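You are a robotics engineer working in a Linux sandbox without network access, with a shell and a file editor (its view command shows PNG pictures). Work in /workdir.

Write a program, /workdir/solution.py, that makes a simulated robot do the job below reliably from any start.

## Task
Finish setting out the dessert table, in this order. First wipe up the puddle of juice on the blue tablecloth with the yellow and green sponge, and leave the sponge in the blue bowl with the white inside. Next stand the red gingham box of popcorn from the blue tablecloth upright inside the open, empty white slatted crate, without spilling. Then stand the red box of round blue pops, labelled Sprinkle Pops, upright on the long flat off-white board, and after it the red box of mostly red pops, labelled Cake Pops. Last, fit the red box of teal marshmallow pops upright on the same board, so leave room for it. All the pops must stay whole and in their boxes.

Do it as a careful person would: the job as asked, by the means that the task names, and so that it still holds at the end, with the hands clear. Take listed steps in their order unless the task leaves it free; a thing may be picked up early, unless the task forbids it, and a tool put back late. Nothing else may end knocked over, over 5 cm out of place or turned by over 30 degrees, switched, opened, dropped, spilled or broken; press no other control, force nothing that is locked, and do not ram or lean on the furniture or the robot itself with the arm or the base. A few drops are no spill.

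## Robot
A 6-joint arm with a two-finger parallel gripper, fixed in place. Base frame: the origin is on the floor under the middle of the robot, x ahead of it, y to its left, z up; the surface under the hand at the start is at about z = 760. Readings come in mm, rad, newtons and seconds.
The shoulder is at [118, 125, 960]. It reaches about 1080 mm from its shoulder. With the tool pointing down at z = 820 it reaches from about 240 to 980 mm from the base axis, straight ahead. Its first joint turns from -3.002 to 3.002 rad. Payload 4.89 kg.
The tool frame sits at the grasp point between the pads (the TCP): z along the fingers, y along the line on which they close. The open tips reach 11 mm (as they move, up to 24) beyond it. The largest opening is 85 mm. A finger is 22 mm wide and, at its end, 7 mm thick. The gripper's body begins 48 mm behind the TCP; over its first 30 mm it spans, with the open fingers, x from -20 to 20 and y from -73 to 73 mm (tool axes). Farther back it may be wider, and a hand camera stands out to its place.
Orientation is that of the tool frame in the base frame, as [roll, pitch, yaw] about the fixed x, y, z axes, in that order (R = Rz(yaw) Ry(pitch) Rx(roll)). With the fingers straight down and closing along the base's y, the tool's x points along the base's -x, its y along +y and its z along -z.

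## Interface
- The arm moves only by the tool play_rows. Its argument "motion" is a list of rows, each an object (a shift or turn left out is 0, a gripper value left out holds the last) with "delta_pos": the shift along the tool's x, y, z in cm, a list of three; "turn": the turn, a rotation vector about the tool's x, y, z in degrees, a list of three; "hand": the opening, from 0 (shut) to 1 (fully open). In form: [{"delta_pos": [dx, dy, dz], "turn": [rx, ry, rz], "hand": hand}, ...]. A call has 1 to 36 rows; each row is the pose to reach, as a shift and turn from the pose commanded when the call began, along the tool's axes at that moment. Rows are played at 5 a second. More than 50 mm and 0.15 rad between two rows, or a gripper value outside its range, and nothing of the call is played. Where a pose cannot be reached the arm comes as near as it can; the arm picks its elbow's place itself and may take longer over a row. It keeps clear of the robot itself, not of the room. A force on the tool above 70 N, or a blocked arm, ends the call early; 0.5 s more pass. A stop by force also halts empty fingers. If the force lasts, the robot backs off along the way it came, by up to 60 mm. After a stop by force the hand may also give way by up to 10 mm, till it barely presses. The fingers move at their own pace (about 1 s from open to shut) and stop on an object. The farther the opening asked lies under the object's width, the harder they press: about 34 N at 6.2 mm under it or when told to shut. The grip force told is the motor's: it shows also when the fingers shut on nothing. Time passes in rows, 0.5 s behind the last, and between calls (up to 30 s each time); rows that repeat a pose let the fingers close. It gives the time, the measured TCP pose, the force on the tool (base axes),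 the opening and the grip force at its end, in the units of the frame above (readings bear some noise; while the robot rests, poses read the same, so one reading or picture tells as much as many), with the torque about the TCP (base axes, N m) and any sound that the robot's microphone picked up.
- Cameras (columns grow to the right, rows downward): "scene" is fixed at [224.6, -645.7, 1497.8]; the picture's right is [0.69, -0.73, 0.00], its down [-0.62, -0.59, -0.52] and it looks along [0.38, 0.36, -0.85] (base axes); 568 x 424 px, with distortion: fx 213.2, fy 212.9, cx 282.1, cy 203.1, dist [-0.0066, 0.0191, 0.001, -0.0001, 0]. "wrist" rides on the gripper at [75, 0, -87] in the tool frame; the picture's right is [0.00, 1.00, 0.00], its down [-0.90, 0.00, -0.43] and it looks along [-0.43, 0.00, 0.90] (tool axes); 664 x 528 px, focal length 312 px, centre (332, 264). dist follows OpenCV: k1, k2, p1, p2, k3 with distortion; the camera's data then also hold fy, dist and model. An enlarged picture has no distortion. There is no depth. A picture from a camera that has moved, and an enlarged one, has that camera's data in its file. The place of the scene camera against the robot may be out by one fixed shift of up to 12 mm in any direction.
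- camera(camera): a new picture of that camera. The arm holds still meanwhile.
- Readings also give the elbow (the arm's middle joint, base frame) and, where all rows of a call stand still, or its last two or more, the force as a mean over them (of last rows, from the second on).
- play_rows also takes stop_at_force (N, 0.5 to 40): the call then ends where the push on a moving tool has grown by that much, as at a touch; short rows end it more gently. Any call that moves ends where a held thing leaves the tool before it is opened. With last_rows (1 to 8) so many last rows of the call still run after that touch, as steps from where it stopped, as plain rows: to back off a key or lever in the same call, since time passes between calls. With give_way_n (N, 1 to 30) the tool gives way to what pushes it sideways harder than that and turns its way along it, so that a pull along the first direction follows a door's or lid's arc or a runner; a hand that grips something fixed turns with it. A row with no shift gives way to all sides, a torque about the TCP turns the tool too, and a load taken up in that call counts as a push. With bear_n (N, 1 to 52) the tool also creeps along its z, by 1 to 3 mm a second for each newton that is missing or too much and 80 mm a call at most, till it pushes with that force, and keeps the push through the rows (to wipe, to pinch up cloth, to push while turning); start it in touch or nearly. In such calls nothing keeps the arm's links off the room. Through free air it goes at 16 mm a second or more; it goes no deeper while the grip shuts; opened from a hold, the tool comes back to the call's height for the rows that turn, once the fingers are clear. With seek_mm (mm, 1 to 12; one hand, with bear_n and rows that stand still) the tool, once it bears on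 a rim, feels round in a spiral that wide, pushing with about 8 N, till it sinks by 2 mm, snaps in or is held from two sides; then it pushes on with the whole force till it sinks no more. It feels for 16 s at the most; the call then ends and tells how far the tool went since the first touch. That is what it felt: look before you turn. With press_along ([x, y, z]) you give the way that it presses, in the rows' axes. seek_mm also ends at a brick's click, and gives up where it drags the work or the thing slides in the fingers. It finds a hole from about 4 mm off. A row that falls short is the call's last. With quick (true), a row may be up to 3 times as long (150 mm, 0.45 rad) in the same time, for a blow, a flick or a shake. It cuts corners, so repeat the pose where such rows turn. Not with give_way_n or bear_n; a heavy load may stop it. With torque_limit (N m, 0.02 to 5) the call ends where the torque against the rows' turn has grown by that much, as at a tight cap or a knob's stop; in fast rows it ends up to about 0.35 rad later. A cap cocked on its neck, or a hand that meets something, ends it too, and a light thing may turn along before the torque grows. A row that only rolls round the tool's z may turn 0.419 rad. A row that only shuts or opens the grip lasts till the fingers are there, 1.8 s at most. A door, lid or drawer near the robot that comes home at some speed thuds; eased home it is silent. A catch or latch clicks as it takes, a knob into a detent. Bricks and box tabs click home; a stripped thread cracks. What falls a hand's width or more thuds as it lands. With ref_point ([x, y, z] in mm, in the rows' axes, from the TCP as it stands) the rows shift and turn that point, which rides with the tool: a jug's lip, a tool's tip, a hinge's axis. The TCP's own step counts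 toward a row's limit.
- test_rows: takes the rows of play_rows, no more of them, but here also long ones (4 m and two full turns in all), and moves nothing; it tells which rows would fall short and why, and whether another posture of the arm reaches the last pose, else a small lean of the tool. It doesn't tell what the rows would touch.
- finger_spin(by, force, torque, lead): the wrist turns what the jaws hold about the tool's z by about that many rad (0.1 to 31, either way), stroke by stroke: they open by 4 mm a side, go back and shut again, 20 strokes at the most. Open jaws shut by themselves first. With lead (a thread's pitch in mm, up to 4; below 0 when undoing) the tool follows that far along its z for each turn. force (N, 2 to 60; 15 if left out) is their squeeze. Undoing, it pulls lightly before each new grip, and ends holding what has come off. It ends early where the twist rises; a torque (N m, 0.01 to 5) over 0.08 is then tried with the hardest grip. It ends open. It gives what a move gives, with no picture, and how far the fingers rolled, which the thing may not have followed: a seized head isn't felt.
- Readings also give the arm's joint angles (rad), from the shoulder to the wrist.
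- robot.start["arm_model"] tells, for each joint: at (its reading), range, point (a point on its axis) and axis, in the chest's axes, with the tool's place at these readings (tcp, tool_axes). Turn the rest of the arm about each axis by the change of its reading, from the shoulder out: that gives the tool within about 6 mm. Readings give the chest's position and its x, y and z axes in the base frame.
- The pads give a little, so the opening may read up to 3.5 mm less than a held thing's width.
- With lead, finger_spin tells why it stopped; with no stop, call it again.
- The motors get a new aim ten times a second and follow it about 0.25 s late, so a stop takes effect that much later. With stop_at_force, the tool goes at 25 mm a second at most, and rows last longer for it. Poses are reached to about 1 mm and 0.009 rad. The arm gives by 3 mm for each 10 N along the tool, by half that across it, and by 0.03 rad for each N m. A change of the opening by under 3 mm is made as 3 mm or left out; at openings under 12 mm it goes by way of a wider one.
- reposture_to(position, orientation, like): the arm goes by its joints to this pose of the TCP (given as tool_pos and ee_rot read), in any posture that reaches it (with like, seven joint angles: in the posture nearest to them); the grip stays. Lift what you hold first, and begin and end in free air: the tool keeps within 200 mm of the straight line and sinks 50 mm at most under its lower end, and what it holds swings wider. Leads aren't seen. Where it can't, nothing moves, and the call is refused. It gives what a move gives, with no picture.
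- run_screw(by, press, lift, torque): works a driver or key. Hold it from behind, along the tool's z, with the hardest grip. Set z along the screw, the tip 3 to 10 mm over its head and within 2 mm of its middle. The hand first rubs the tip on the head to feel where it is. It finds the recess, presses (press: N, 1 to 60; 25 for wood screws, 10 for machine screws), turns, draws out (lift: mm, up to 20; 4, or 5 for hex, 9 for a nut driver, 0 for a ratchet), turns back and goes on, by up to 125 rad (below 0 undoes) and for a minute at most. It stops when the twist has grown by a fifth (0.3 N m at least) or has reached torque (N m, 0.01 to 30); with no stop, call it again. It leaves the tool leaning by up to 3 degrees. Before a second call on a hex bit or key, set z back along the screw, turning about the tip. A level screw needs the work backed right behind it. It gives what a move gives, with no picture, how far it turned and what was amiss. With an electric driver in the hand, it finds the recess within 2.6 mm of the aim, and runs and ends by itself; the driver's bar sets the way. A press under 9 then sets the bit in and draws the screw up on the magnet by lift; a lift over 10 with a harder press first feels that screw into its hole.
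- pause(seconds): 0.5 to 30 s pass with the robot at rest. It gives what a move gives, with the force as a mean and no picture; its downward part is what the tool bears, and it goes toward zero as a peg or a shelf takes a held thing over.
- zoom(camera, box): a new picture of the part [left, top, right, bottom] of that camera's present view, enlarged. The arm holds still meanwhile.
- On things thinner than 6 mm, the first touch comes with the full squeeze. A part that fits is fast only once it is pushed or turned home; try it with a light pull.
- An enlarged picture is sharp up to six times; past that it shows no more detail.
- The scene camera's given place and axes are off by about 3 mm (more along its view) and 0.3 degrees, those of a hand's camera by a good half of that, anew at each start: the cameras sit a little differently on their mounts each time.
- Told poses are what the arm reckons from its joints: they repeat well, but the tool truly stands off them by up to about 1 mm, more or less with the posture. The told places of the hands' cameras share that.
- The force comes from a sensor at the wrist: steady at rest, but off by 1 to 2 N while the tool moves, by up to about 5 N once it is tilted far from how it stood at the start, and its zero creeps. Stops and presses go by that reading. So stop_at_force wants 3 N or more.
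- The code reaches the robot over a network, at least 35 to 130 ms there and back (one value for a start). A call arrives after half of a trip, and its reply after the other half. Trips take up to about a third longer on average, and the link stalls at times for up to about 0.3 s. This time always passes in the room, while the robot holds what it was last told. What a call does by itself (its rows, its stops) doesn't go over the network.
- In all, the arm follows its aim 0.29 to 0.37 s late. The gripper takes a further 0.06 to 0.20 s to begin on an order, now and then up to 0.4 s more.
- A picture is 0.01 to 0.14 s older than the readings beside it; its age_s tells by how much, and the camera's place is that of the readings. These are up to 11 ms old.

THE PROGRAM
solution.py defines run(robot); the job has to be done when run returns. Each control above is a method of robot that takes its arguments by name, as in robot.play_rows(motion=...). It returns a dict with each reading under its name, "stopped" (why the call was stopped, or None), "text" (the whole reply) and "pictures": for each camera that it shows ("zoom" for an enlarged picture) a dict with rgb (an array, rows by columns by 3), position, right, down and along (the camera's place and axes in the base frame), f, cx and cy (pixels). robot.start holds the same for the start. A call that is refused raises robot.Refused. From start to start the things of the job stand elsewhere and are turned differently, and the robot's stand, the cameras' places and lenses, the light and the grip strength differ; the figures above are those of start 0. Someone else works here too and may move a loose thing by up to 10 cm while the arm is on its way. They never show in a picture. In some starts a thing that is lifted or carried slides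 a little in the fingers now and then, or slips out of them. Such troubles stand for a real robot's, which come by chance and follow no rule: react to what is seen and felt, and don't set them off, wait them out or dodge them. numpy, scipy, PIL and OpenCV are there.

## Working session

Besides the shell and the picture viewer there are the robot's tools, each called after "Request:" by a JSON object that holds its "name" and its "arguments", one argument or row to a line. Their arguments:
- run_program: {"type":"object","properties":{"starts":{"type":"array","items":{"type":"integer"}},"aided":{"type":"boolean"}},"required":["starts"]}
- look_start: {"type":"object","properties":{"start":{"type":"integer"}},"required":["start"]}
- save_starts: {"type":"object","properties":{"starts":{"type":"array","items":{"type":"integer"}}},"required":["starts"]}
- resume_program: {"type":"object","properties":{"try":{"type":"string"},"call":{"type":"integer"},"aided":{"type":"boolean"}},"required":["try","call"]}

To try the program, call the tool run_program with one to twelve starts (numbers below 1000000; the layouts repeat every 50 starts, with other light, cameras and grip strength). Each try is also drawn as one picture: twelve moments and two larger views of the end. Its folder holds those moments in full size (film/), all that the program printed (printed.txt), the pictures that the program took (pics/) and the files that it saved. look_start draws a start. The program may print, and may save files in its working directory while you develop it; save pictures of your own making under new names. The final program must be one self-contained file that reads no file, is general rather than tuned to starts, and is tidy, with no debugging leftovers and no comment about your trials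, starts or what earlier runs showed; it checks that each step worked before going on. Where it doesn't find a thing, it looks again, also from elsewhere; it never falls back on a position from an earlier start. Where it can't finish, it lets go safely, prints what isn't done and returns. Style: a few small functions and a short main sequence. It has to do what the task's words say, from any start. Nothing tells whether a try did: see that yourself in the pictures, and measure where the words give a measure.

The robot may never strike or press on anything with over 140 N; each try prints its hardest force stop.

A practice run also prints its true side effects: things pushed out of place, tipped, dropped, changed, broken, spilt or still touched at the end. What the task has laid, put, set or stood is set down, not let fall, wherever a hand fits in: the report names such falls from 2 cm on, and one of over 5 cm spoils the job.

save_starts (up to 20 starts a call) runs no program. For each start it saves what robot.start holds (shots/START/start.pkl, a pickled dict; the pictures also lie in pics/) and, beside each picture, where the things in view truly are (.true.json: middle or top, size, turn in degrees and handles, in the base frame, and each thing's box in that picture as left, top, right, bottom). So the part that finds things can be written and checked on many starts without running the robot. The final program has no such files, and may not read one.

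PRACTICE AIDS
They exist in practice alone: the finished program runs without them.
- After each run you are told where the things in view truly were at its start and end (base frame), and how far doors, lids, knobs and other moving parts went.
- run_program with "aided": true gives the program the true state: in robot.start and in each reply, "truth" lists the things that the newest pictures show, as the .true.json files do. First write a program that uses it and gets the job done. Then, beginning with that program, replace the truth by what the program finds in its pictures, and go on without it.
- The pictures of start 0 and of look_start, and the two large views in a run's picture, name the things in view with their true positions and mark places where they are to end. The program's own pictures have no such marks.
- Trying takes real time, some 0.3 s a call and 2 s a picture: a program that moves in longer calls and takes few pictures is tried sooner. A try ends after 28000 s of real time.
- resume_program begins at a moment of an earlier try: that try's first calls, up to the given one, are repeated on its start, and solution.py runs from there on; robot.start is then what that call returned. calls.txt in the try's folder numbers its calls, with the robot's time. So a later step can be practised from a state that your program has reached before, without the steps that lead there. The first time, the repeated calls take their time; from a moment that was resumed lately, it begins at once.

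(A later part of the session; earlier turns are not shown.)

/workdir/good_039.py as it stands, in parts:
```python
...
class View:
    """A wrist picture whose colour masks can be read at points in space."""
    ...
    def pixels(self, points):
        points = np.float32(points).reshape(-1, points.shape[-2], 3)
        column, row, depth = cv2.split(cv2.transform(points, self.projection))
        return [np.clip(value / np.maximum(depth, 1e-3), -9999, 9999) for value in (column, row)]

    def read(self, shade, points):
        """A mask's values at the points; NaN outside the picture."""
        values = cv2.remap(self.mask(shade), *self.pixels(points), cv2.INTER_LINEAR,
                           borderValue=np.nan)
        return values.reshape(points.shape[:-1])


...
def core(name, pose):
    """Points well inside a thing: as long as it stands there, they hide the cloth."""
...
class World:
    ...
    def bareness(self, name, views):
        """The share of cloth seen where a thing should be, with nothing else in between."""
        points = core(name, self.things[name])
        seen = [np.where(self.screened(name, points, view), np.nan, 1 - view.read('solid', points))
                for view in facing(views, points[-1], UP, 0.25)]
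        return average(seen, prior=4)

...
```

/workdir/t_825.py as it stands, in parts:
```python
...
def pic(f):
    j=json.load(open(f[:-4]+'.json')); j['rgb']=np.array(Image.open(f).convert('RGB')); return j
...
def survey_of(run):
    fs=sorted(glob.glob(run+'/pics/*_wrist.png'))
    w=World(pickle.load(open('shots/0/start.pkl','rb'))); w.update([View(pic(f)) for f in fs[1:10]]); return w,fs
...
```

Request:
{"name": "run_program", "arguments": {
  "starts": [920,921,922,923,924,925,926,927,928,929,930,931]
}}

```text
start 920: the program ran to its end; ended at 427 s after 195 calls; force stops 0; side effects: none; picture: runs/046_start920/film.png
truly, at the start (base frame, mm): sponge middle [283.0, -353.0, 776.0]; spare bowl top [651.0, 28.0, 768.0], turned -135.0 degrees; gingham popcorn box middle [94.0, -465.0, 842.0], turned -138.0 degrees; sprinkle pop box middle [580.0, -438.0, 816.0], turned -135.0 degrees; long white board middle [803.0, -553.0, 764.0], turned -135.0 degrees; cake pop box middle [672.0, -276.0, 816.0], turned -135.0 degrees; marshmallow pop box middle [368.0, -438.0, 816.0], turned -135.0 degrees; marshmallow pop middle [389.0, -397.0, 859.0], turned -136.0 degrees; marshmallow pop middle [372.0, -414.0, 864.0], turned -135.0 degrees; marshmallow pop middle [401.0, -427.0, 862.0], turned -134.0 degrees; marshmallow pop middle [356.0, -430.0, 865.0], turned -135.0 degrees; marshmallow pop middle [385.0, -444.0, 866.0], turned -135.0 degrees; marshmallow pop middle [369.0, -460.0, 868.0], turned -135.0 degrees; marshmallow pop middle [341.0, -446.0, 859.0], turned -134.0 degrees; blue sprinkle cake pop middle [550.0, -448.0, 864.0], turned -134.0 degrees; chocolate cake pop middle [573.0, -425.0, 860.0], turned -135.0 degrees
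truly, at the end (base frame, mm): sponge middle [644.0, 30.0, 785.0]; gingham popcorn box middle [551.0, -869.0, 848.0], turned -67.0 degrees; sprinkle pop box middle [728.0, -639.0, 825.0], turned 133.0 degrees; long white board middle [803.0, -553.0, 764.0], turned -135.0 degrees; cake pop box middle [898.0, -471.0, 825.0], turned 137.0 degrees; marshmallow pop box middle [813.0, -556.0, 825.0], turned 133.0 degrees; blue sprinkle cake pop middle [700.0, -642.0, 882.0], turned 132.0 degrees; blue sprinkle cake pop middle [721.0, -665.0, 883.0], turned 133.0 degrees; blue sprinkle cake pop middle [720.0, -609.0, 873.0], turned 133.0 degrees; blue sprinkle cake pop middle [742.0, -688.0, 884.0], turned 134.0 degrees; chocolate cake pop middle [742.0, -633.0, 869.0], turned 132.0 degrees; marshmallow pop middle [776.0, -539.0, 874.0], turned 133.0 degrees; marshmallow pop middle [791.0, -556.0, 877.0], turned 134.0 degrees; marshmallow pop middle [789.0, -511.0, 873.0], turned 134.0 degrees; marshmallow pop middle [807.0, -572.0, 874.0], turned 134.0 degrees; marshmallow pop middle [806.0, -528.0, 868.0], turned 134.0 degrees
truly, parts that move: right medium pinwheel vanes turns from 0 (shut) to 360 (open) degrees: 0 at the start, 0 to 0 on the way, 0 at the end
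The dessert table is set out.

start 921: the program ran to its end; ended at 410 s after 188 calls; force stops 0; side effects: none; picture: runs/046_start921/film.png
truly, at the start (base frame, mm): sponge middle [271.0, -327.0, 776.0]; spare bowl top [686.0, 64.0, 768.0], turned -135.0 degrees; gingham popcorn box middle [123.0, -406.0, 842.0], turned 122.0 degrees; right popcorn crate top [577.0, -832.0, 766.0], turned -157.0 degrees; sprinkle pop box middle [615.0, -403.0, 816.0], turned -135.0 degrees; long white board middle [839.0, -517.0, 764.0], turned -135.0 degrees; cake pop box middle [707.0, -240.0, 816.0], turned -135.0 degrees; marshmallow pop box middle [403.0, -403.0, 816.0], turned -135.0 degrees; red cake pop middle [700.0, -227.0, 855.0], turned -135.0 degrees; blue sprinkle cake pop middle [697.0, -274.0, 863.0], turned -136.0 degrees; red cake pop middle [730.0, -197.0, 861.0], turned -136.0 degrees; red cake pop middle [722.0, -249.0, 864.0], turned -135.0 degrees; red cake pop middle [747.0, -224.0, 862.0], turned -134.0 degrees; blue sprinkle cake pop middle [663.0, -388.0, 875.0], turned -134.0 degrees; marshmallow pop middle [425.0, -362.0, 859.0], turned -136.0 degrees; chocolate cake pop middle [609.0, -389.0, 860.0], turned -135.0 degrees
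truly, at the end (base frame, mm): gingham popcorn box middle [576.0, -831.0, 848.0], turned -68.0 degrees; sprinkle pop box middle [757.0, -601.0, 825.0], turned 135.0 degrees; long white board middle [839.0, -517.0, 764.0], turned -135.0 degrees; cake pop box middle [925.0, -434.0, 825.0], turned 135.0 degrees; marshmallow pop box middle [841.0, -518.0, 825.0], turned 135.0 degrees; blue sprinkle cake pop middle [729.0, -605.0, 882.0], turned 134.0 degrees; blue sprinkle cake pop middle [751.0, -627.0, 883.0], turned 135.0 degrees; blue sprinkle cake pop middle [748.0, -571.0, 873.0], turned 134.0 degrees; blue sprinkle cake pop middle [772.0, -649.0, 884.0], turned 136.0 degrees; chocolate cake pop middle [771.0, -595.0, 869.0], turned 134.0 degrees; marshmallow pop middle [804.0, -503.0, 874.0], turned 135.0 degrees; marshmallow pop middle [819.0, -519.0, 877.0], turned 136.0 degrees; marshmallow pop middle [835.0, -535.0, 874.0], turned 135.0 degrees; marshmallow pop middle [816.0, -474.0, 873.0], turned 136.0 degrees; wrapped sailboat biscuit middle [595.0, -645.0, 831.0], turned -168.0 degrees; marshmallow pop middle [833.0, -491.0, 868.0], turned 135.0 degrees
The dessert table is set out.

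start 922: the program ran to its end; ended at 477 s after 210 calls; force stops 0; side effects: none; picture: runs/046_start922/film.png
truly, at the start (base frame, mm): sponge middle [361.0, -267.0, 776.0]; gingham popcorn box middle [76.0, -551.0, 842.0], turned 138.0 degrees; sprinkle pop box middle [651.0, -438.0, 816.0], turned -135.0 degrees; long white board middle [874.0, -553.0, 764.0], turned -135.0 degrees; cake pop box middle [743.0, -276.0, 816.0], turned -135.0 degrees; marshmallow pop box middle [439.0, -438.0, 816.0], turned -135.0 degrees; marshmallow pop middle [394.0, -463.0, 864.0], turned -134.0 degrees; marshmallow pop middle [426.0, -430.0, 865.0], turned -135.0 degrees; marshmallow pop middle [411.0, -446.0, 859.0], turned -134.0 degrees; marshmallow pop middle [423.0, -475.0, 865.0], turned -136.0 degrees; marshmallow pop middle [443.0, -414.0, 864.0], turned -135.0 degrees; marshmallow pop middle [439.0, -460.0, 868.0], turned -135.0 degrees; marshmallow pop middle [455.0, -444.0, 866.0], turned -135.0 degrees; marshmallow pop middle [460.0, -397.0, 859.0], turned -136.0 degrees; marshmallow pop middle [472.0, -427.0, 862.0], turned -134.0 degrees
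truly, at the end (base frame, mm): sponge middle [714.0, 25.0, 786.0]; gingham popcorn box middle [611.0, -863.0, 848.0], turned -67.0 degrees; sprinkle pop box middle [797.0, -642.0, 825.0], turned 133.0 degrees; long white board middle [874.0, -553.0, 764.0], turned -135.0 degrees; cake pop box middle [962.0, -474.0, 825.0], turned 134.0 degrees; marshmallow pop box middle [877.0, -555.0, 825.0], turned 132.0 degrees; blue sprinkle cake pop middle [768.0, -645.0, 882.0], turned 132.0 degrees; blue sprinkle cake pop middle [788.0, -612.0, 873.0], turned 133.0 degrees; blue sprinkle cake pop middle [789.0, -668.0, 883.0], turned 133.0 degrees; marshmallow pop middle [841.0, -539.0, 874.0], turned 132.0 degrees; blue sprinkle cake pop middle [810.0, -690.0, 884.0], turned 134.0 degrees; chocolate cake pop middle [810.0, -636.0, 869.0], turned 133.0 degrees; marshmallow pop middle [855.0, -555.0, 877.0], turned 133.0 degrees; marshmallow pop middle [854.0, -510.0, 873.0], turned 133.0 degrees; marshmallow pop middle [871.0, -572.0, 874.0], turned 133.0 degrees; wrapped sailboat biscuit middle [631.0, -680.0, 831.0], turned -168.0 degrees
truly, parts that move: right medium pinwheel vanes turns from 0 (shut) to 360 (open) degrees: 0 at the start, 0 to 0 on the way, 0 at the end
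Looking again: the marshmallow pops is no longer where it was.
The dessert table is set out.

start 923: the program ran to its end; ended at 381 s after 175 calls; force stops 0; side effects: none; picture: runs/046_start923/film.png
truly, at the start (base frame, mm): sponge middle [321.0, -192.0, 776.0]; gingham popcorn box middle [57.0, -487.0, 842.0], turned 43.0 degrees; sprinkle pop box middle [615.0, -403.0, 816.0], turned -135.0 degrees; long white board middle [839.0, -517.0, 764.0], turned -135.0 degrees; cake pop box middle [707.0, -240.0, 816.0], turned -135.0 degrees; marshmallow pop box middle [403.0, -403.0, 816.0], turned -135.0 degrees; marshmallow pop middle [359.0, -428.0, 864.0], turned -134.0 degrees; marshmallow pop middle [388.0, -440.0, 865.0], turned -136.0 degrees; marshmallow pop middle [404.0, -425.0, 868.0], turned -135.0 degrees; marshmallow pop middle [391.0, -395.0, 865.0], turned -135.0 degrees; marshmallow pop middle [376.0, -411.0, 859.0], turned -134.0 degrees; marshmallow pop middle [420.0, -408.0, 866.0], turned -135.0 degrees; marshmallow pop middle [407.0, -378.0, 864.0], turned -135.0 degrees; marshmallow pop middle [436.0, -392.0, 862.0], turned -134.0 degrees; marshmallow pop middle [425.0, -362.0, 859.0], turned -136.0 degrees; blue sprinkle cake pop middle [585.0, -413.0, 864.0], turned -134.0 degrees
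truly, at the end (base frame, mm): sponge middle [624.0, 37.0, 784.0]; gingham popcorn box middle [585.0, -836.0, 848.0], turned 114.0 degrees; sprinkle pop box middle [759.0, -607.0, 825.0], turned 135.0 degrees; long white board middle [839.0, -517.0, 764.0], turned -135.0 degrees; cake pop box middle [927.0, -440.0, 825.0], turned 134.0 degrees; marshmallow pop box middle [842.0, -524.0, 825.0], turned 133.0 degrees; blue sprinkle cake pop middle [731.0, -611.0, 882.0], turned 134.0 degrees; blue sprinkle cake pop middle [753.0, -633.0, 883.0], turned 135.0 degrees; blue sprinkle cake pop middle [750.0, -577.0, 873.0], turned 135.0 degrees; blue sprinkle cake pop middle [775.0, -655.0, 884.0], turned 136.0 degrees; chocolate cake pop middle [773.0, -600.0, 869.0], turned 135.0 degrees; marshmallow pop middle [806.0, -507.0, 874.0], turned 132.0 degrees; marshmallow pop middle [820.0, -524.0, 877.0], turned 133.0 degrees; marshmallow pop middle [836.0, -540.0, 874.0], turned 133.0 degrees; marshmallow pop middle [819.0, -478.0, 873.0], turned 134.0 degrees; wrapped sailboat biscuit middle [595.0, -645.0, 831.0], turned -168.0 degrees
truly, parts that move: right medium pinwheel vanes turns from 0 (shut) to 360 (open) degrees: 0 at the start, 0 to 0 on the way, 0 at the end
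The dessert table is set out.

start 924: the program ran to its end; ended at 434 s after 186 calls; force stops 0; side effects: none; picture: runs/046_start924/film.png
truly, at the start (base frame, mm): sponge middle [325.0, -253.0, 776.0]; spare bowl top [773.0, 122.0, 768.0], turned 141.0 degrees; gingham popcorn box middle [279.0, -392.0, 842.0], turned -71.0 degrees; sprinkle pop box middle [686.0, -403.0, 816.0], turned -135.0 degrees; long white board middle [909.0, -517.0, 764.0], turned -135.0 degrees; cake pop box middle [778.0, -240.0, 816.0], turned -135.0 degrees; marshmallow pop box middle [474.0, -403.0, 816.0], turned -135.0 degrees; marshmallow pop middle [495.0, -362.0, 859.0], turned -136.0 degrees; marshmallow pop middle [478.0, -378.0, 864.0], turned -135.0 degrees; marshmallow pop middle [507.0, -392.0, 862.0], turned -134.0 degrees; marshmallow pop middle [462.0, -395.0, 865.0], turned -135.0 degrees; marshmallow pop middle [491.0, -408.0, 866.0], turned -135.0 degrees; red cake pop middle [771.0, -227.0, 855.0], turned -135.0 degrees; blue sprinkle cake pop middle [767.0, -274.0, 863.0], turned -136.0 degrees; red cake pop middle [792.0, -249.0, 864.0], turned -135.0 degrees; red cake pop middle [800.0, -197.0, 861.0], turned -136.0 degrees
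truly, at the end (base frame, mm): sponge middle [777.0, 121.0, 784.0]; gingham popcorn box middle [648.0, -829.0, 848.0], turned -67.0 degrees; sprinkle pop box middle [828.0, -601.0, 825.0], turned 136.0 degrees; long white board middle [909.0, -517.0, 764.0], turned -135.0 degrees; cake pop box middle [994.0, -434.0, 825.0], turned 136.0 degrees; marshmallow pop box middle [911.0, -519.0, 825.0], turned 136.0 degrees; blue sprinkle cake pop middle [800.0, -606.0, 882.0], turned 136.0 degrees; blue sprinkle cake pop middle [818.0, -571.0, 873.0], turned 139.0 degrees; blue sprinkle cake pop middle [822.0, -628.0, 883.0], turned 136.0 degrees; marshmallow pop middle [874.0, -504.0, 874.0], turned 135.0 degrees; blue sprinkle cake pop middle [844.0, -649.0, 884.0], turned 137.0 degrees; chocolate cake pop middle [842.0, -595.0, 869.0], turned 136.0 degrees; marshmallow pop middle [890.0, -520.0, 877.0], turned 136.0 degrees; marshmallow pop middle [886.0, -475.0, 873.0], turned 136.0 degrees; wrapped sailboat biscuit middle [666.0, -645.0, 831.0], turned -168.0 degrees; marshmallow pop middle [906.0, -535.0, 875.0], turned 136.0 degrees
truly, parts that move: right medium pinwheel vanes turns from 0 (shut) to 360 (open) degrees: 0 at the start, 0 to 0 on the way, 0 at the end
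The dessert table is set out.

start 925: the program ran to its end; ended at 408 s after 183 calls; force stops 0; side effects: none; picture: runs/046_start925/film.png
truly, at the start (base frame, mm): sponge middle [348.0, -303.0, 776.0]; spare bowl top [614.0, 52.0, 768.0], turned -137.0 degrees; gingham popcorn box middle [198.0, -355.0, 842.0], turned -174.0 degrees; right popcorn crate top [577.0, -832.0, 766.0], turned -157.0 degrees; sprinkle pop box middle [615.0, -403.0, 816.0], turned -135.0 degrees; long white board middle [839.0, -517.0, 764.0], turned -135.0 degrees; cake pop box middle [707.0, -240.0, 816.0], turned -135.0 degrees; marshmallow pop box middle [403.0, -403.0, 816.0], turned -135.0 degrees; red cake pop middle [730.0, -197.0, 861.0], turned -136.0 degrees; red cake pop middle [700.0, -227.0, 855.0], turned -135.0 degrees; red cake pop middle [722.0, -249.0, 864.0], turned -135.0 degrees; red cake pop middle [747.0, -224.0, 862.0], turned -134.0 degrees; blue sprinkle cake pop middle [697.0, -274.0, 863.0], turned -136.0 degrees; blue sprinkle cake pop middle [663.0, -388.0, 875.0], turned -134.0 degrees; chocolate cake pop middle [609.0, -389.0, 860.0], turned -135.0 degrees; serving bowl middle [614.0, 52.0, 810.0], turned -137.0 degrees
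truly, at the end (base frame, mm): sponge middle [611.0, 48.0, 785.0]; gingham popcorn box middle [577.0, -831.0, 848.0], turned -66.0 degrees; sprinkle pop box middle [759.0, -601.0, 825.0], turned 134.0 degrees; long white board middle [839.0, -517.0, 764.0], turned -135.0 degrees; cake pop box middle [926.0, -433.0, 825.0], turned 136.0 degrees; marshmallow pop box middle [840.0, -516.0, 825.0], turned 136.0 degrees; blue sprinkle cake pop middle [730.0, -605.0, 882.0], turned 134.0 degrees; blue sprinkle cake pop middle [752.0, -628.0, 883.0], turned 135.0 degrees; blue sprinkle cake pop middle [749.0, -571.0, 873.0], turned 135.0 degrees; blue sprinkle cake pop middle [774.0, -649.0, 884.0], turned 136.0 degrees; chocolate cake pop middle [772.0, -595.0, 869.0], turned 134.0 degrees; marshmallow pop middle [803.0, -501.0, 874.0], turned 136.0 degrees; marshmallow pop middle [819.0, -517.0, 877.0], turned 137.0 degrees; marshmallow pop middle [815.0, -472.0, 873.0], turned 137.0 degrees; marshmallow pop middle [835.0, -533.0, 874.0], turned 136.0 degrees; wrapped sailboat biscuit middle [595.0, -645.0, 831.0], turned -168.0 degrees
The dessert table is set out.

start 926: the program ran to its end; ended at 412 s after 184 calls; force stops 0; side effects: none; picture: runs/046_start926/film.png
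truly, at the start (base frame, mm): sponge middle [111.0, -380.0, 776.0]; spare bowl top [651.0, 28.0, 768.0], turned -135.0 degrees; gingham popcorn box middle [84.0, -578.0, 842.0], turned -142.0 degrees; right popcorn crate top [541.0, -868.0, 766.0], turned -157.0 degrees; sprinkle pop box middle [580.0, -438.0, 816.0], turned -135.0 degrees; long white board middle [803.0, -553.0, 764.0], turned -135.0 degrees; cake pop box middle [672.0, -276.0, 816.0], turned -135.0 degrees; marshmallow pop box middle [368.0, -438.0, 816.0], turned -135.0 degrees; marshmallow pop middle [323.0, -463.0, 864.0], turned -134.0 degrees; marshmallow pop middle [353.0, -475.0, 865.0], turned -136.0 degrees; marshmallow pop middle [341.0, -446.0, 859.0], turned -134.0 degrees; wrapped lifebuoy biscuit middle [218.0, -764.0, 831.0], turned -164.0 degrees; marshmallow pop middle [369.0, -460.0, 868.0], turned -135.0 degrees; marshmallow pop middle [356.0, -430.0, 865.0], turned -135.0 degrees; wrapped lifebuoy biscuit middle [219.0, -765.0, 813.0], turned -167.0 degrees; striped menu card middle [300.0, -659.0, 799.0], turned -166.0 degrees
truly, at the end (base frame, mm): sponge middle [648.0, 24.0, 785.0]; gingham popcorn box middle [541.0, -865.0, 848.0], turned -67.0 degrees; sprinkle pop box middle [721.0, -637.0, 825.0], turned 134.0 degrees; long white board middle [803.0, -553.0, 764.0], turned -135.0 degrees; cake pop box middle [889.0, -468.0, 825.0], turned 135.0 degrees; marshmallow pop box middle [805.0, -553.0, 825.0], turned 134.0 degrees; blue sprinkle cake pop middle [692.0, -641.0, 882.0], turned 133.0 degrees; blue sprinkle cake pop middle [714.0, -664.0, 883.0], turned 134.0 degrees; blue sprinkle cake pop middle [712.0, -607.0, 873.0], turned 134.0 degrees; blue sprinkle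 cake pop middle [735.0, -685.0, 884.0], turned 135.0 degrees; chocolate cake pop middle [734.0, -631.0, 869.0], turned 134.0 degrees; marshmallow pop middle [768.0, -537.0, 874.0], turned 133.0 degrees; marshmallow pop middle [783.0, -553.0, 877.0], turned 134.0 degrees; marshmallow pop middle [799.0, -569.0, 875.0], turned 134.0 degrees; marshmallow pop middle [781.0, -508.0, 873.0], turned 135.0 degrees; marshmallow pop middle [797.0, -526.0, 868.0], turned 134.0 degrees
truly, parts that move: right medium pinwheel vanes turns from 0 (shut) to 360 (open) degrees: 0 at the start, 0 to 0 on the way, 0 at the end
The dessert table is set out.

start 927: the program ran to its end; ended at 394 s after 176 calls; force stops 0; side effects: none; picture: runs/046_start927/film.png
truly, at the start (base frame, mm): sponge middle [470.0, -336.0, 776.0]; spare bowl top [651.0, 28.0, 768.0], turned -135.0 degrees; gingham popcorn box middle [84.0, -455.0, 842.0], turned -100.0 degrees; sprinkle pop box middle [580.0, -438.0, 816.0], turned -135.0 degrees; long white board middle [803.0, -553.0, 764.0], turned -135.0 degrees; cake pop box middle [672.0, -276.0, 816.0], turned -135.0 degrees; marshmallow pop box middle [368.0, -438.0, 816.0], turned -135.0 degrees; red cake pop middle [665.0, -263.0, 855.0], turned -135.0 degrees; red cake pop middle [694.0, -233.0, 861.0], turned -136.0 degrees; blue sprinkle cake pop middle [661.0, -310.0, 863.0], turned -136.0 degrees; red cake pop middle [686.0, -285.0, 864.0], turned -135.0 degrees; red cake pop middle [712.0, -259.0, 862.0], turned -134.0 degrees; blue sprinkle cake pop middle [628.0, -423.0, 875.0], turned -134.0 degrees; marshmallow pop middle [389.0, -397.0, 859.0], turned -136.0 degrees; chocolate cake pop middle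 [573.0, -425.0, 860.0], turned -135.0 degrees; blue sprinkle cake pop middle [607.0, -445.0, 874.0], turned -135.0 degrees
truly, at the end (base frame, mm): sponge middle [652.0, 26.0, 784.0]; gingham popcorn box middle [540.0, -866.0, 848.0], turned -66.0 degrees; sprinkle pop box middle [723.0, -636.0, 825.0], turned 135.0 degrees; long white board middle [803.0, -553.0, 764.0], turned -135.0 degrees; cake pop box middle [890.0, -471.0, 825.0], turned 135.0 degrees; marshmallow pop box middle [807.0, -553.0, 825.0], turned 136.0 degrees; blue sprinkle cake pop middle [694.0, -641.0, 882.0], turned 135.0 degrees; blue sprinkle cake pop middle [716.0, -663.0, 883.0], turned 135.0 degrees; blue sprinkle cake pop middle [713.0, -606.0, 873.0], turned 140.0 degrees; blue sprinkle cake pop middle [738.0, -684.0, 884.0], turned 137.0 degrees; chocolate cake pop middle [736.0, -630.0, 869.0], turned 135.0 degrees; marshmallow pop middle [769.0, -538.0, 874.0], turned 136.0 degrees; marshmallow pop middle [785.0, -554.0, 877.0], turned 137.0 degrees; marshmallow pop middle [781.0, -509.0, 873.0], turned 137.0 degrees; marshmallow pop middle [802.0, -570.0, 874.0], turned 137.0 degrees; marshmallow pop middle [798.0, -526.0, 868.0], turned 137.0 degrees
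The dessert table is set out.

start 928: the program ran to its end; ended at 442 s after 206 calls; force stops 0; side effects: none; picture: runs/046_start928/film.png
truly, at the start (base frame, mm): sponge middle [479.0, -295.0, 776.0]; spare bowl top [615.0, 34.0, 768.0], turned -135.0 degrees; gingham popcorn box middle [98.0, -414.0, 842.0], turned 117.0 degrees; sprinkle pop box middle [615.0, -403.0, 816.0], turned -135.0 degrees; long white board middle [839.0, -517.0, 764.0], turned -135.0 degrees; cake pop box middle [707.0, -240.0, 816.0], turned -135.0 degrees; marshmallow pop box middle [403.0, -403.0, 816.0], turned -135.0 degrees; marshmallow pop middle [359.0, -428.0, 864.0], turned -134.0 degrees; marshmallow pop middle [388.0, -440.0, 865.0], turned -136.0 degrees; marshmallow pop middle [404.0, -425.0, 868.0], turned -135.0 degrees; marshmallow pop middle [376.0, -411.0, 859.0], turned -134.0 degrees; marshmallow pop middle [391.0, -395.0, 865.0], turned -135.0 degrees; marshmallow pop middle [420.0, -408.0, 866.0], turned -135.0 degrees; marshmallow pop middle [407.0, -378.0, 864.0], turned -135.0 degrees; marshmallow pop middle [436.0, -392.0, 862.0], turned -134.0 degrees; marshmallow pop middle [425.0, -362.0, 859.0], turned -136.0 degrees
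truly, at the end (base frame, mm): sponge middle [618.0, 31.0, 784.0]; gingham popcorn box middle [573.0, -830.0, 848.0], turned -66.0 degrees; sprinkle pop box middle [753.0, -604.0, 825.0], turned 135.0 degrees; long white board middle [839.0, -517.0, 764.0], turned -135.0 degrees; cake pop box middle [919.0, -436.0, 825.0], turned 136.0 degrees; marshmallow pop box middle [836.0, -520.0, 825.0], turned 136.0 degrees; blue sprinkle cake pop middle [725.0, -608.0, 882.0], turned 135.0 degrees; blue sprinkle cake pop middle [747.0, -630.0, 883.0], turned 136.0 degrees; blue sprinkle cake pop middle [744.0, -574.0, 873.0], turned 137.0 degrees; blue sprinkle cake pop middle [769.0, -652.0, 884.0], turned 136.0 degrees; chocolate cake pop middle [767.0, -597.0, 869.0], turned 135.0 degrees; marshmallow pop middle [799.0, -505.0, 874.0], turned 135.0 degrees; marshmallow pop middle [814.0, -521.0, 877.0], turned 136.0 degrees; marshmallow pop middle [831.0, -536.0, 875.0], turned 136.0 degrees; marshmallow pop middle [811.0, -475.0, 873.0], turned 137.0 degrees; wrapped sailboat biscuit middle [595.0, -645.0, 831.0], turned -168.0 degrees
truly, parts that move: right medium pinwheel vanes turns from 0 (shut) to 360 (open) degrees: 0 at the start, 0 to 0 on the way, 0 at the end
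The dessert table is set out.

start 929: the program ran to its end; ended at 452 s after 203 calls; force stops 0; side effects: none; picture: runs/046_start929/film.png
truly, at the start (base frame, mm): sponge middle [350.0, -317.0, 776.0]; gingham popcorn box middle [192.0, -501.0, 842.0], turned 109.0 degrees; sprinkle pop box middle [686.0, -403.0, 816.0], turned -135.0 degrees; long white board middle [909.0, -518.0, 764.0], turned -135.0 degrees; cake pop box middle [778.0, -240.0, 816.0], turned -135.0 degrees; marshmallow pop box middle [474.0, -403.0, 816.0], turned -135.0 degrees; marshmallow pop middle [429.0, -428.0, 864.0], turned -134.0 degrees; marshmallow pop middle [459.0, -440.0, 865.0], turned -136.0 degrees; marshmallow pop middle [447.0, -411.0, 859.0], turned -134.0 degrees; marshmallow pop middle [475.0, -425.0, 868.0], turned -135.0 degrees; marshmallow pop middle [462.0, -395.0, 865.0], turned -135.0 degrees; marshmallow pop middle [491.0, -408.0, 866.0], turned -135.0 degrees; marshmallow pop middle [478.0, -378.0, 864.0], turned -135.0 degrees; wrapped lifebuoy biscuit middle [324.0, -729.0, 831.0], turned -164.0 degrees; marshmallow pop middle [507.0, -392.0, 862.0], turned -134.0 degrees; wrapped lifebuoy biscuit middle [325.0, -729.0, 813.0], turned -167.0 degrees
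truly, at the end (base frame, mm): sponge middle [781.0, 121.0, 784.0]; gingham popcorn box middle [644.0, -825.0, 848.0], turned -66.0 degrees; sprinkle pop box middle [828.0, -601.0, 825.0], turned 135.0 degrees; long white board middle [909.0, -518.0, 764.0], turned -135.0 degrees; cake pop box middle [993.0, -434.0, 825.0], turned 135.0 degrees; marshmallow pop box middle [911.0, -518.0, 825.0], turned 136.0 degrees; blue sprinkle cake pop middle [799.0, -605.0, 882.0], turned 135.0 degrees; blue sprinkle cake pop middle [818.0, -571.0, 873.0], turned 143.0 degrees; blue sprinkle cake pop middle [821.0, -628.0, 883.0], turned 134.0 degrees; marshmallow pop middle [874.0, -503.0, 874.0], turned 135.0 degrees; blue sprinkle cake pop middle [843.0, -649.0, 884.0], turned 136.0 degrees; chocolate cake pop middle [841.0, -595.0, 869.0], turned 134.0 degrees; marshmallow pop middle [890.0, -519.0, 877.0], turned 136.0 degrees; marshmallow pop middle [886.0, -474.0, 873.0], turned 136.0 degrees; wrapped sailboat biscuit middle [666.0, -645.0, 831.0], turned -168.0 degrees; marshmallow pop middle [906.0, -535.0, 874.0], turned 136.0 degrees
truly, parts that move: right medium pinwheel vanes turns from 0 (shut) to 360 (open) degrees: 0 at the start, 0 to 0 on the way, 0 at the end
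The dessert table is set out.

start 930: the program ran to its end; ended at 420 s after 192 calls; force stops 0; side effects: none; picture: runs/046_start930/film.png
truly, at the start (base frame, mm): sponge middle [173.0, -375.0, 776.0]; spare bowl top [690.0, 122.0, 768.0], turned -145.0 degrees; gingham popcorn box middle [194.0, -556.0, 842.0], turned -84.0 degrees; sprinkle pop box middle [580.0, -438.0, 816.0], turned -135.0 degrees; long white board middle [803.0, -553.0, 764.0], turned -135.0 degrees; cake pop box middle [672.0, -276.0, 816.0], turned -135.0 degrees; marshmallow pop box middle [368.0, -438.0, 816.0], turned -135.0 degrees; marshmallow pop middle [372.0, -414.0, 864.0], turned -135.0 degrees; marshmallow pop middle [356.0, -430.0, 865.0], turned -135.0 degrees; marshmallow pop middle [385.0, -444.0, 866.0], turned -135.0 degrees; marshmallow pop middle [369.0, -460.0, 868.0], turned -135.0 degrees; marshmallow pop middle [389.0, -397.0, 859.0], turned -136.0 degrees; marshmallow pop middle [401.0, -427.0, 862.0], turned -134.0 degrees; marshmallow pop middle [353.0, -475.0, 865.0], turned -136.0 degrees; marshmallow pop middle [341.0, -446.0, 859.0], turned -134.0 degrees; marshmallow pop middle [323.0, -463.0, 864.0], turned -134.0 degrees
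truly, at the end (base frame, mm): sponge middle [689.0, 121.0, 784.0]; gingham popcorn box middle [546.0, -866.0, 848.0], turned -67.0 degrees; sprinkle pop box middle [724.0, -634.0, 825.0], turned 135.0 degrees; long white board middle [803.0, -553.0, 764.0], turned -135.0 degrees; cake pop box middle [892.0, -468.0, 825.0], turned 135.0 degrees; marshmallow pop box middle [808.0, -550.0, 825.0], turned 135.0 degrees; blue sprinkle cake pop middle [696.0, -638.0, 882.0], turned 135.0 degrees; blue sprinkle cake pop middle [718.0, -660.0, 883.0], turned 135.0 degrees; blue sprinkle cake pop middle [715.0, -604.0, 873.0], turned 136.0 degrees; blue sprinkle cake pop middle [740.0, -682.0, 884.0], turned 136.0 degrees; chocolate cake pop middle [738.0, -627.0, 869.0], turned 135.0 degrees; marshmallow pop middle [771.0, -534.0, 874.0], turned 135.0 degrees; marshmallow pop middle [787.0, -550.0, 877.0], turned 136.0 degrees; marshmallow pop middle [783.0, -505.0, 873.0], turned 136.0 degrees; marshmallow pop middle [803.0, -566.0, 875.0], turned 136.0 degrees; marshmallow pop middle [800.0, -523.0, 868.0], turned 136.0 degrees
truly, parts that move: right medium pinwheel vanes turns from 0 (shut) to 360 (open) degrees: 0 at the start, 0 to 0 on the way, 0 at the end
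The dessert table is set out.

start 931: the program ran to its end; ended at 428 s after 190 calls; force stops 0; side effects: none; picture: runs/046_start931/film.png
truly, at the start (base frame, mm): sponge middle [271.0, -227.0, 776.0]; spare bowl top [651.0, 28.0, 768.0], turned -135.0 degrees; gingham popcorn box middle [162.0, -470.0, 842.0], turned 81.0 degrees; sprinkle pop box middle [580.0, -438.0, 816.0], turned -135.0 degrees; long white board middle [803.0, -553.0, 764.0], turned -135.0 degrees; cake pop box middle [672.0, -276.0, 816.0], turned -135.0 degrees; marshmallow pop box middle [368.0, -438.0, 816.0], turned -135.0 degrees; blue sprinkle cake pop middle [550.0, -448.0, 864.0], turned -134.0 degrees; marshmallow pop middle [401.0, -427.0, 862.0], turned -134.0 degrees; chocolate cake pop middle [573.0, -425.0, 860.0], turned -135.0 degrees; marshmallow pop middle [389.0, -397.0, 859.0], turned -136.0 degrees; blue sprinkle cake pop middle [607.0, -445.0, 874.0], turned -135.0 degrees; blue sprinkle cake pop middle [628.0, -423.0, 875.0], turned -134.0 degrees; blue sprinkle cake pop middle [584.0, -467.0, 873.0], turned -135.0 degrees; marshmallow pop middle [372.0, -414.0, 864.0], turned -135.0 degrees; marshmallow pop middle [385.0, -444.0, 866.0], turned -135.0 degrees
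truly, at the end (base frame, mm): sponge middle [645.0, 28.0, 785.0]; spare bowl top [651.0, 28.0, 768.0], turned -135.0 degrees; gingham popcorn box middle [541.0, -866.0, 848.0], turned 114.0 degrees; sprinkle pop box middle [723.0, -640.0, 825.0], turned 134.0 degrees; long white board middle [803.0, -553.0, 764.0], turned -135.0 degrees; cake pop box middle [887.0, -470.0, 825.0], turned 135.0 degrees; marshmallow pop box middle [803.0, -552.0, 825.0], turned 135.0 degrees; blue sprinkle cake pop middle [694.0, -644.0, 882.0], turned 134.0 degrees; blue sprinkle cake pop middle [716.0, -667.0, 883.0], turned 135.0 degrees; blue sprinkle cake pop middle [713.0, -610.0, 873.0], turned 128.0 degrees; blue sprinkle cake pop middle [737.0, -688.0, 884.0], turned 136.0 degrees; chocolate cake pop middle [736.0, -634.0, 869.0], turned 134.0 degrees; marshmallow pop middle [766.0, -536.0, 874.0], turned 134.0 degrees; marshmallow pop middle [781.0, -552.0, 877.0], turned 135.0 degrees; marshmallow pop middle [778.0, -507.0, 873.0], turned 136.0 degrees; marshmallow pop middle [797.0, -568.0, 875.0], turned 135.0 degrees
truly, parts that move: right medium pinwheel vanes turns from 0 (shut) to 360 (open) degrees: 0 at the start, 0 to 0 on the way, 0 at the end
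The dessert table is set out.
```

View /workdir/runs/046_start921/film.png

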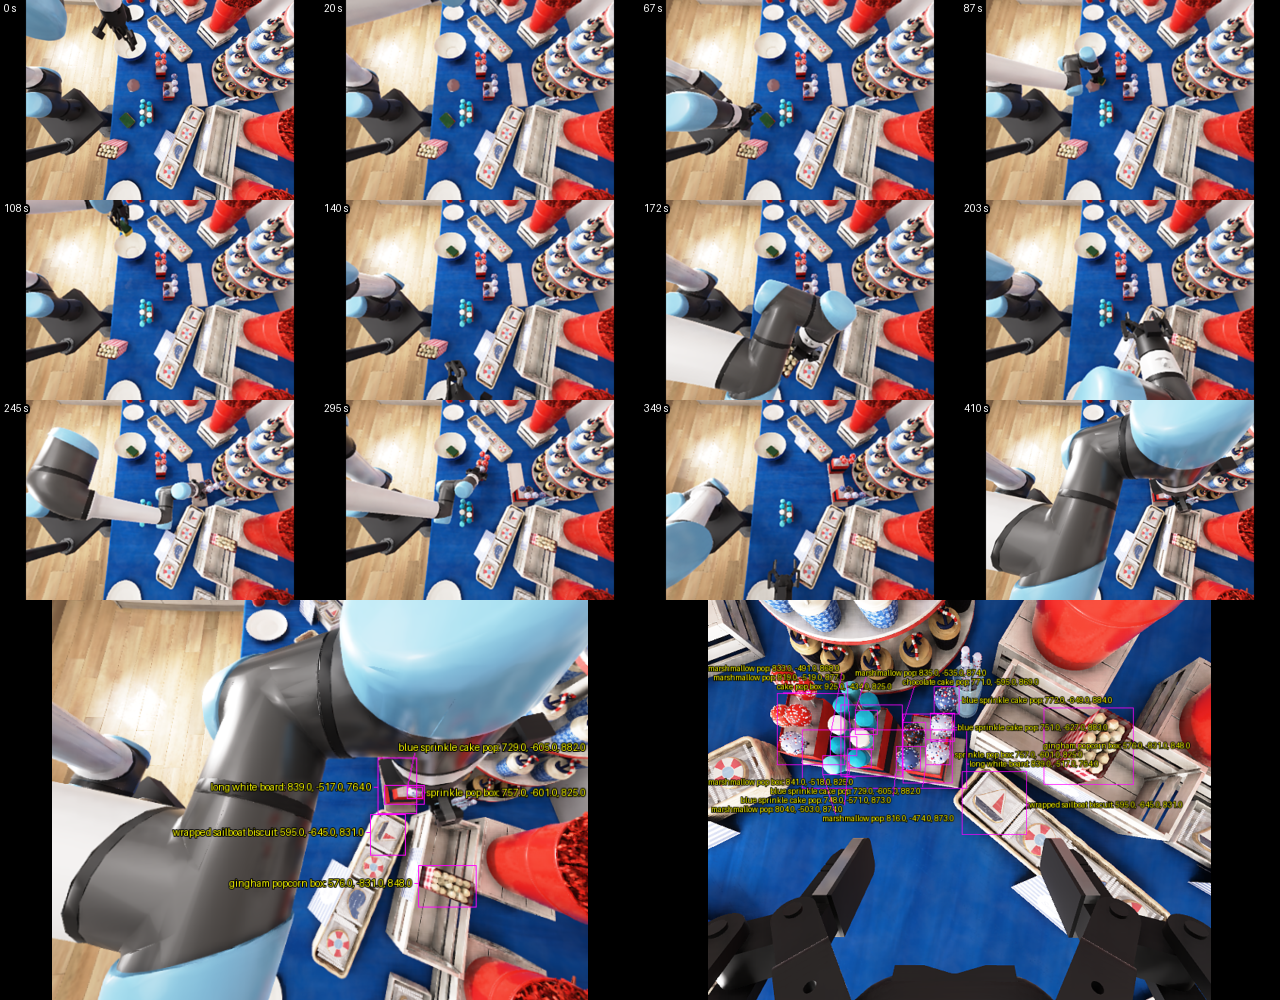

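```bash
cd /workdir; ls runs/046_start922/pics | grep png | tr '\n' ' ' | cut -c1-1500; echo; grep -n "camera" runs/046_start922/calls.txt | awk '{print $1,$2,$3,$4,$5}' | tr '\n' ';' | cut -c1-3000
```

```text
000_scene.png 000_wrist.png 002_wrist.png 005_wrist.png 007_wrist.png 009_wrist.png 012_wrist.png 015_wrist.png 017_wrist.png 020_wrist.png 022_wrist.png 025_wrist.png 028_wrist.png 030_wrist.png 032_wrist.png 037_wrist.png 040_wrist.png 042_wrist.png 049_wrist.png 052_wrist.png 053_wrist.png 055_wrist.png 058_wrist.png 060_wrist.png 063_wrist.png 070_wrist.png 073_wrist.png 076_wrist.png 080_wrist.png 082_wrist.png 088_wrist.png 091_wrist.png 094_wrist.png 096_wrist.png 098_wrist.png 101_wrist.png 103_wrist.png 108_wrist.png 110_wrist.png 113_wrist.png 116_wrist.png 119_wrist.png 121_wrist.png 124_wrist.png 129_wrist.png 132_wrist.png 134_wrist.png 136_wrist.png 138_wrist.png 141_wrist.png 145_wrist.png 149_wrist.png 151_wrist.png 155_wrist.png 157_wrist.png 159_wrist.png 164_wrist.png 167_wrist.png 169_wrist.png 171_wrist.png 173_wrist.png 176_wrist.png 178_wrist.png 182_wrist.png 185_wrist.png 188_wrist.png 191_wrist.png 193_wrist.png 195_wrist.png 197_wrist.png 199_wrist.png 202_wrist.png 204_wrist.png 206_wrist.png 208_wrist.png 212_wrist.png 215_wrist.png 217_wrist.png 219_wrist.png 224_wrist.png 226_wrist.png 228_wrist.png 231_wrist.png 233_wrist.png 235_wrist.png 239_wrist.png 242_wrist.png 245_wrist.png 

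2:2 3.5 s camera ;4:4 7.6 s camera ;6:6 10.0 s camera ;8:8 12.5 s camera ;10:10 15.0 s camera ;12:12 21.7 s camera ;14:14 24.3 s camera ;16:16 27.0 s camera ;18:18 29.7 s camera ;20:20 60.6 s camera ;22:22 67.9 s camera ;24:24 70.2 s camera ;26:26 72.1 s camera ;30:30 79.1 s camera ;32:32 82.7 s camera ;34:34 86.1 s camera ;39:39 101.9 s camera ;41:41 104.5 s camera ;42:42 104.6 s camera ;44:44 108.5 s camera ;46:46 112.0 s camera ;48:48 115.5 s camera ;50:50 118.9 s camera ;55:55 133.7 s camera ;58:58 138.1 s camera ;60:60 151.6 s camera ;63:63 161.7 s camera ;65:65 163.8 s camera ;70:70 171.8 s camera ;73:73 179.0 s camera ;75:75 182.4 s camera ;77:77 186.5 s camera ;79:79 190.1 s camera ;81:81 193.6 s camera ;83:83 197.2 s camera ;87:87 208.8 s camera ;89:89 210.8 s camera ;92:92 216.3 s camera ;94:94 222.6 s camera ;97:97 231.4 s camera ;99:99 234.0 s camera ;101:101 235.9 s camera ;106:106 245.1 s camera ;108:108 251.8 s camera ;110:110 257.0 s camera ;112:112 261.0 s camera ;114:114 265.1 s camera ;116:116 269.3 s camera ;120:120 275.7 s camera ;123:123 280.3 s camera ;125:125 288.7 s camera ;128:128 298.0 s camera ;130:130 300.3 s camera ;132:132 302.5 s camera ;137:137 311.2 s camera ;139:139 318.1 s camera ;141:141 323.6 s camera ;143:143 327.7 s camera ;145:145 332.4 s camera ;147:147 336.8 s camera ;149:149 341.4 s camera ;153:153 347.7 s camera ;156:156 352.3 s camera ;158:158 359.9 s camera ;161:161 365.7 s camera ;163:163 369.6 s camera ;165:165 372.1 s camera ;167:167 374.6 s camera ;169:169 377.1 s camera ;171:171 383.8 s camera ;173:173 386.2 s camera ;175:175 388.7 s camera ;177:177 391.2 s camera ;180:180 406.1 s camera ;183:183 419.8 s camera ;185:185 422.1 s camera ;187:187 424.1 s camera ;191:191 431.1 s camera ;193:193 439.1 s camera ;195:195 445.8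 s camera ;197:197 450.7 s camera ;199:199 454.9 s camera ;201:201 459.1 s camera ;205:205 465.2 s camera ;208:208 469.5 s camera ;210:210 476.5 s camera ;
```

```bash
cd /workdir; python - <<'EOF'
from PIL import Image
ims=[Image.open(f'runs/046_start922/pics/{k}_wrist.png') for k in ('188','191','212','215')]
W=Image.new('RGB',(1328,1056))
for i,m in enumerate(ims): W.paste(m,(664*(i%2),528*(i//2)))
W.save('v922.png')
EOF
sed -n 154,160p runs/046_start922/calls.txt | cut -c1-200; cat t_825.py | head -30
```

```text
154 349.5 s play_rows
155 352.3 s play_rows
156 352.3 s camera
157 359.8 s play_rows
158 359.9 s camera
159 360.9 s play_rows
160 365.6 s play_rows
import json,glob,pickle,sys
from PIL import Image
from main import *
np.set_printoptions(precision=1,suppress=True,linewidth=200)
def pic(f):
    j=json.load(open(f[:-4]+'.json')); j['rgb']=np.array(Image.open(f).convert('RGB')); return j
def cam(p):
    m=np.eye(4); m[:3,:3]=np.array([p['right'],p['down'],p['along']]).T; m[:3,3]=p['position']; return m
MOUNT=np.eye(4); MOUNT[:3,:3]=np.array([(0,1,0),(-.9,0,-.43),(-.43,0,.9)]).T; MOUNT[:3,:3]/=np.linalg.norm(MOUNT[:3,:3],axis=0); MOUNT[:3,3]=75,0,-87
def hand(p): return cam(p)@np.linalg.inv(MOUNT)
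def survey_of(run):
    fs=sorted(glob.glob(run+'/pics/*_wrist.png'))
    w=World(pickle.load(open('shots/0/start.pkl','rb'))); w.update([View(pic(f)) for f in fs[1:10]]); return w,fs
if __name__=='__main__':
    w,fs=survey_of('runs/036_start825')
    i=[k for k,f in enumerate(fs) if '/090_' in f][0]
    p=pic(fs[i]); org=fit('popcorn',w.things.pop('popcorn'),[View(pic(f)) for f in fs[i-3:i]]); h=Hold('popcorn',org,hand(p),View(p)); w.things.pop('sponge')
    for f in fs[i:i+16]:
        p=pic(f); v=View(p); H=hand(p)
        pts=transform(H@np.linalg.inv(h.planned),h.face[::10]); rays=np.linspace(pts,v.position,40)
        scr=(w.apart(rays.reshape(-1,3),'popcorn').reshape(40,-1).min(0)<4).mean()
        r=h.follow(v,H)
        print(f[-13:-10],H[:3,3],r,(h.planned-h.grip)[:3,3],'tilt %.1f'%h.tilt(),'like %.2f true %.2f'%(h.likeness(v,H@np.linalg.inv(h.grip)),h.likeness(v,H@np.linalg.inv(h.planned))),'screened %.2f'%scr,'room %.0f'%w.room(H[None],'popcorn',h.planned)[0])
```

View /workdir/v922.png

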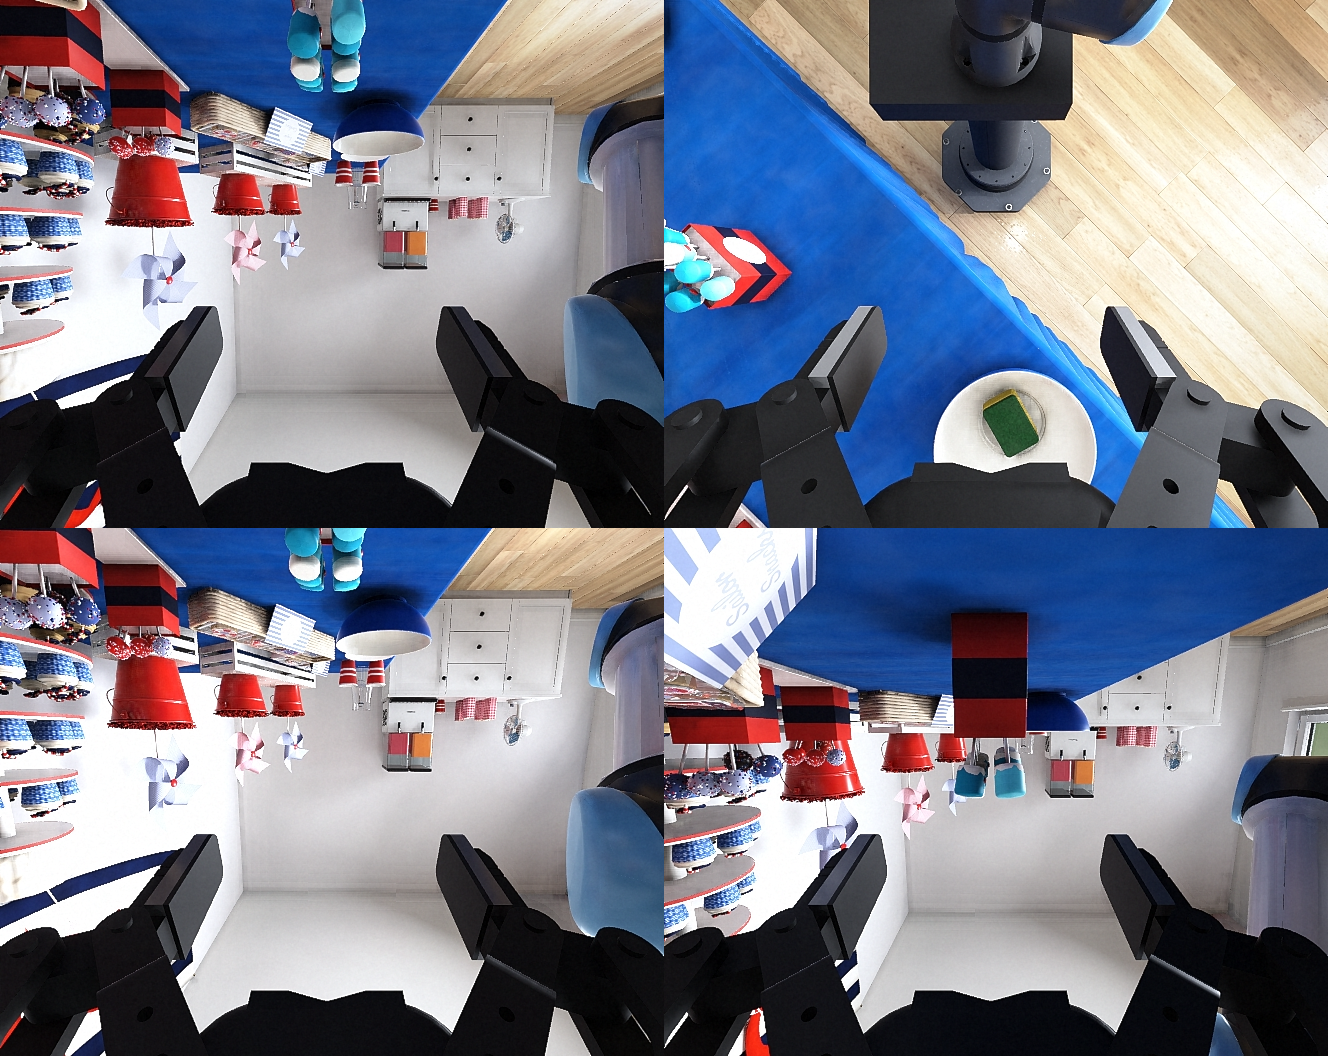

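```bash
cd /workdir; cat > t_922.py <<'EOF'
from t_825 import *
import good_039 as g, main
w,fs=survey_of('runs/046_start922'); n='marshmallow pops'; print(w.things[n][:3,3])
for k in ('sponge','popcorn','cake pops','sprinkle pops'): w.things.pop(k)
for k in ('188','212'):
    p=pic(f'runs/046_start922/pics/{k}_wrist.png'); v=View(p); P=core(n,w.things[n]); val=1-v.read('solid',P)
    c,r=[a.ravel().astype(int) for a in v.pixels(P)]; ok=np.isfinite(val)
    print(k,'new',w.bareness(n,[v]),ok.sum(),[(round(float(x),1),tuple(map(int,p['rgb'][rr,cc]))) for x,rr,cc in zip(val[ok],r[ok],c[ok])])
    o=main.core; main.core=g.core; print('  old',w.bareness(n,[v])); main.core=o
EOF
python t_922.py; grep -h "^moved" runs/03[0-8]*/log.txt | grep -o "[a-z][a-z][a-z] [0-9.]*" | sort -k1,1 -k2,2nr | awk '{c[$1]++; if(c[$1]<=8) a[$1]=a[$1]" "$2} END{for(k in a) print k,c[k],a[k]}'
```

```text
[ 434.4 -436.7  760. ]
188 new 0.2203940843280993 15 [(0.0, (99, 98, 105)), (0.0, (97, 123, 136)), (0.5, (37, 107, 139)), (0.0, (107, 105, 114)), (1.0, (6, 47, 75)), (0.0, (83, 116, 132)), (0.0, (17, 59, 80)), (0.1, (42, 115, 146)), (0.0, (77, 177, 200)), (1.0, (6, 47, 73)), (1.0, (12, 78, 111)), (0.0, (17, 59, 80)), (0.6, (25, 47, 67)), (0.0, (73, 173, 197)), (0.0, (99, 210, 230))]
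  old 0.22021278582121195
212 new 0.0 0 []
  old 0.0
mar 36  0.16 0.16 0.16 0.14 0.13 0.13 0.13 0.11
cra 19  0.10 0.09 0.09 0.08 0.08 0.08 0.08 0.08
ved 1516         
```

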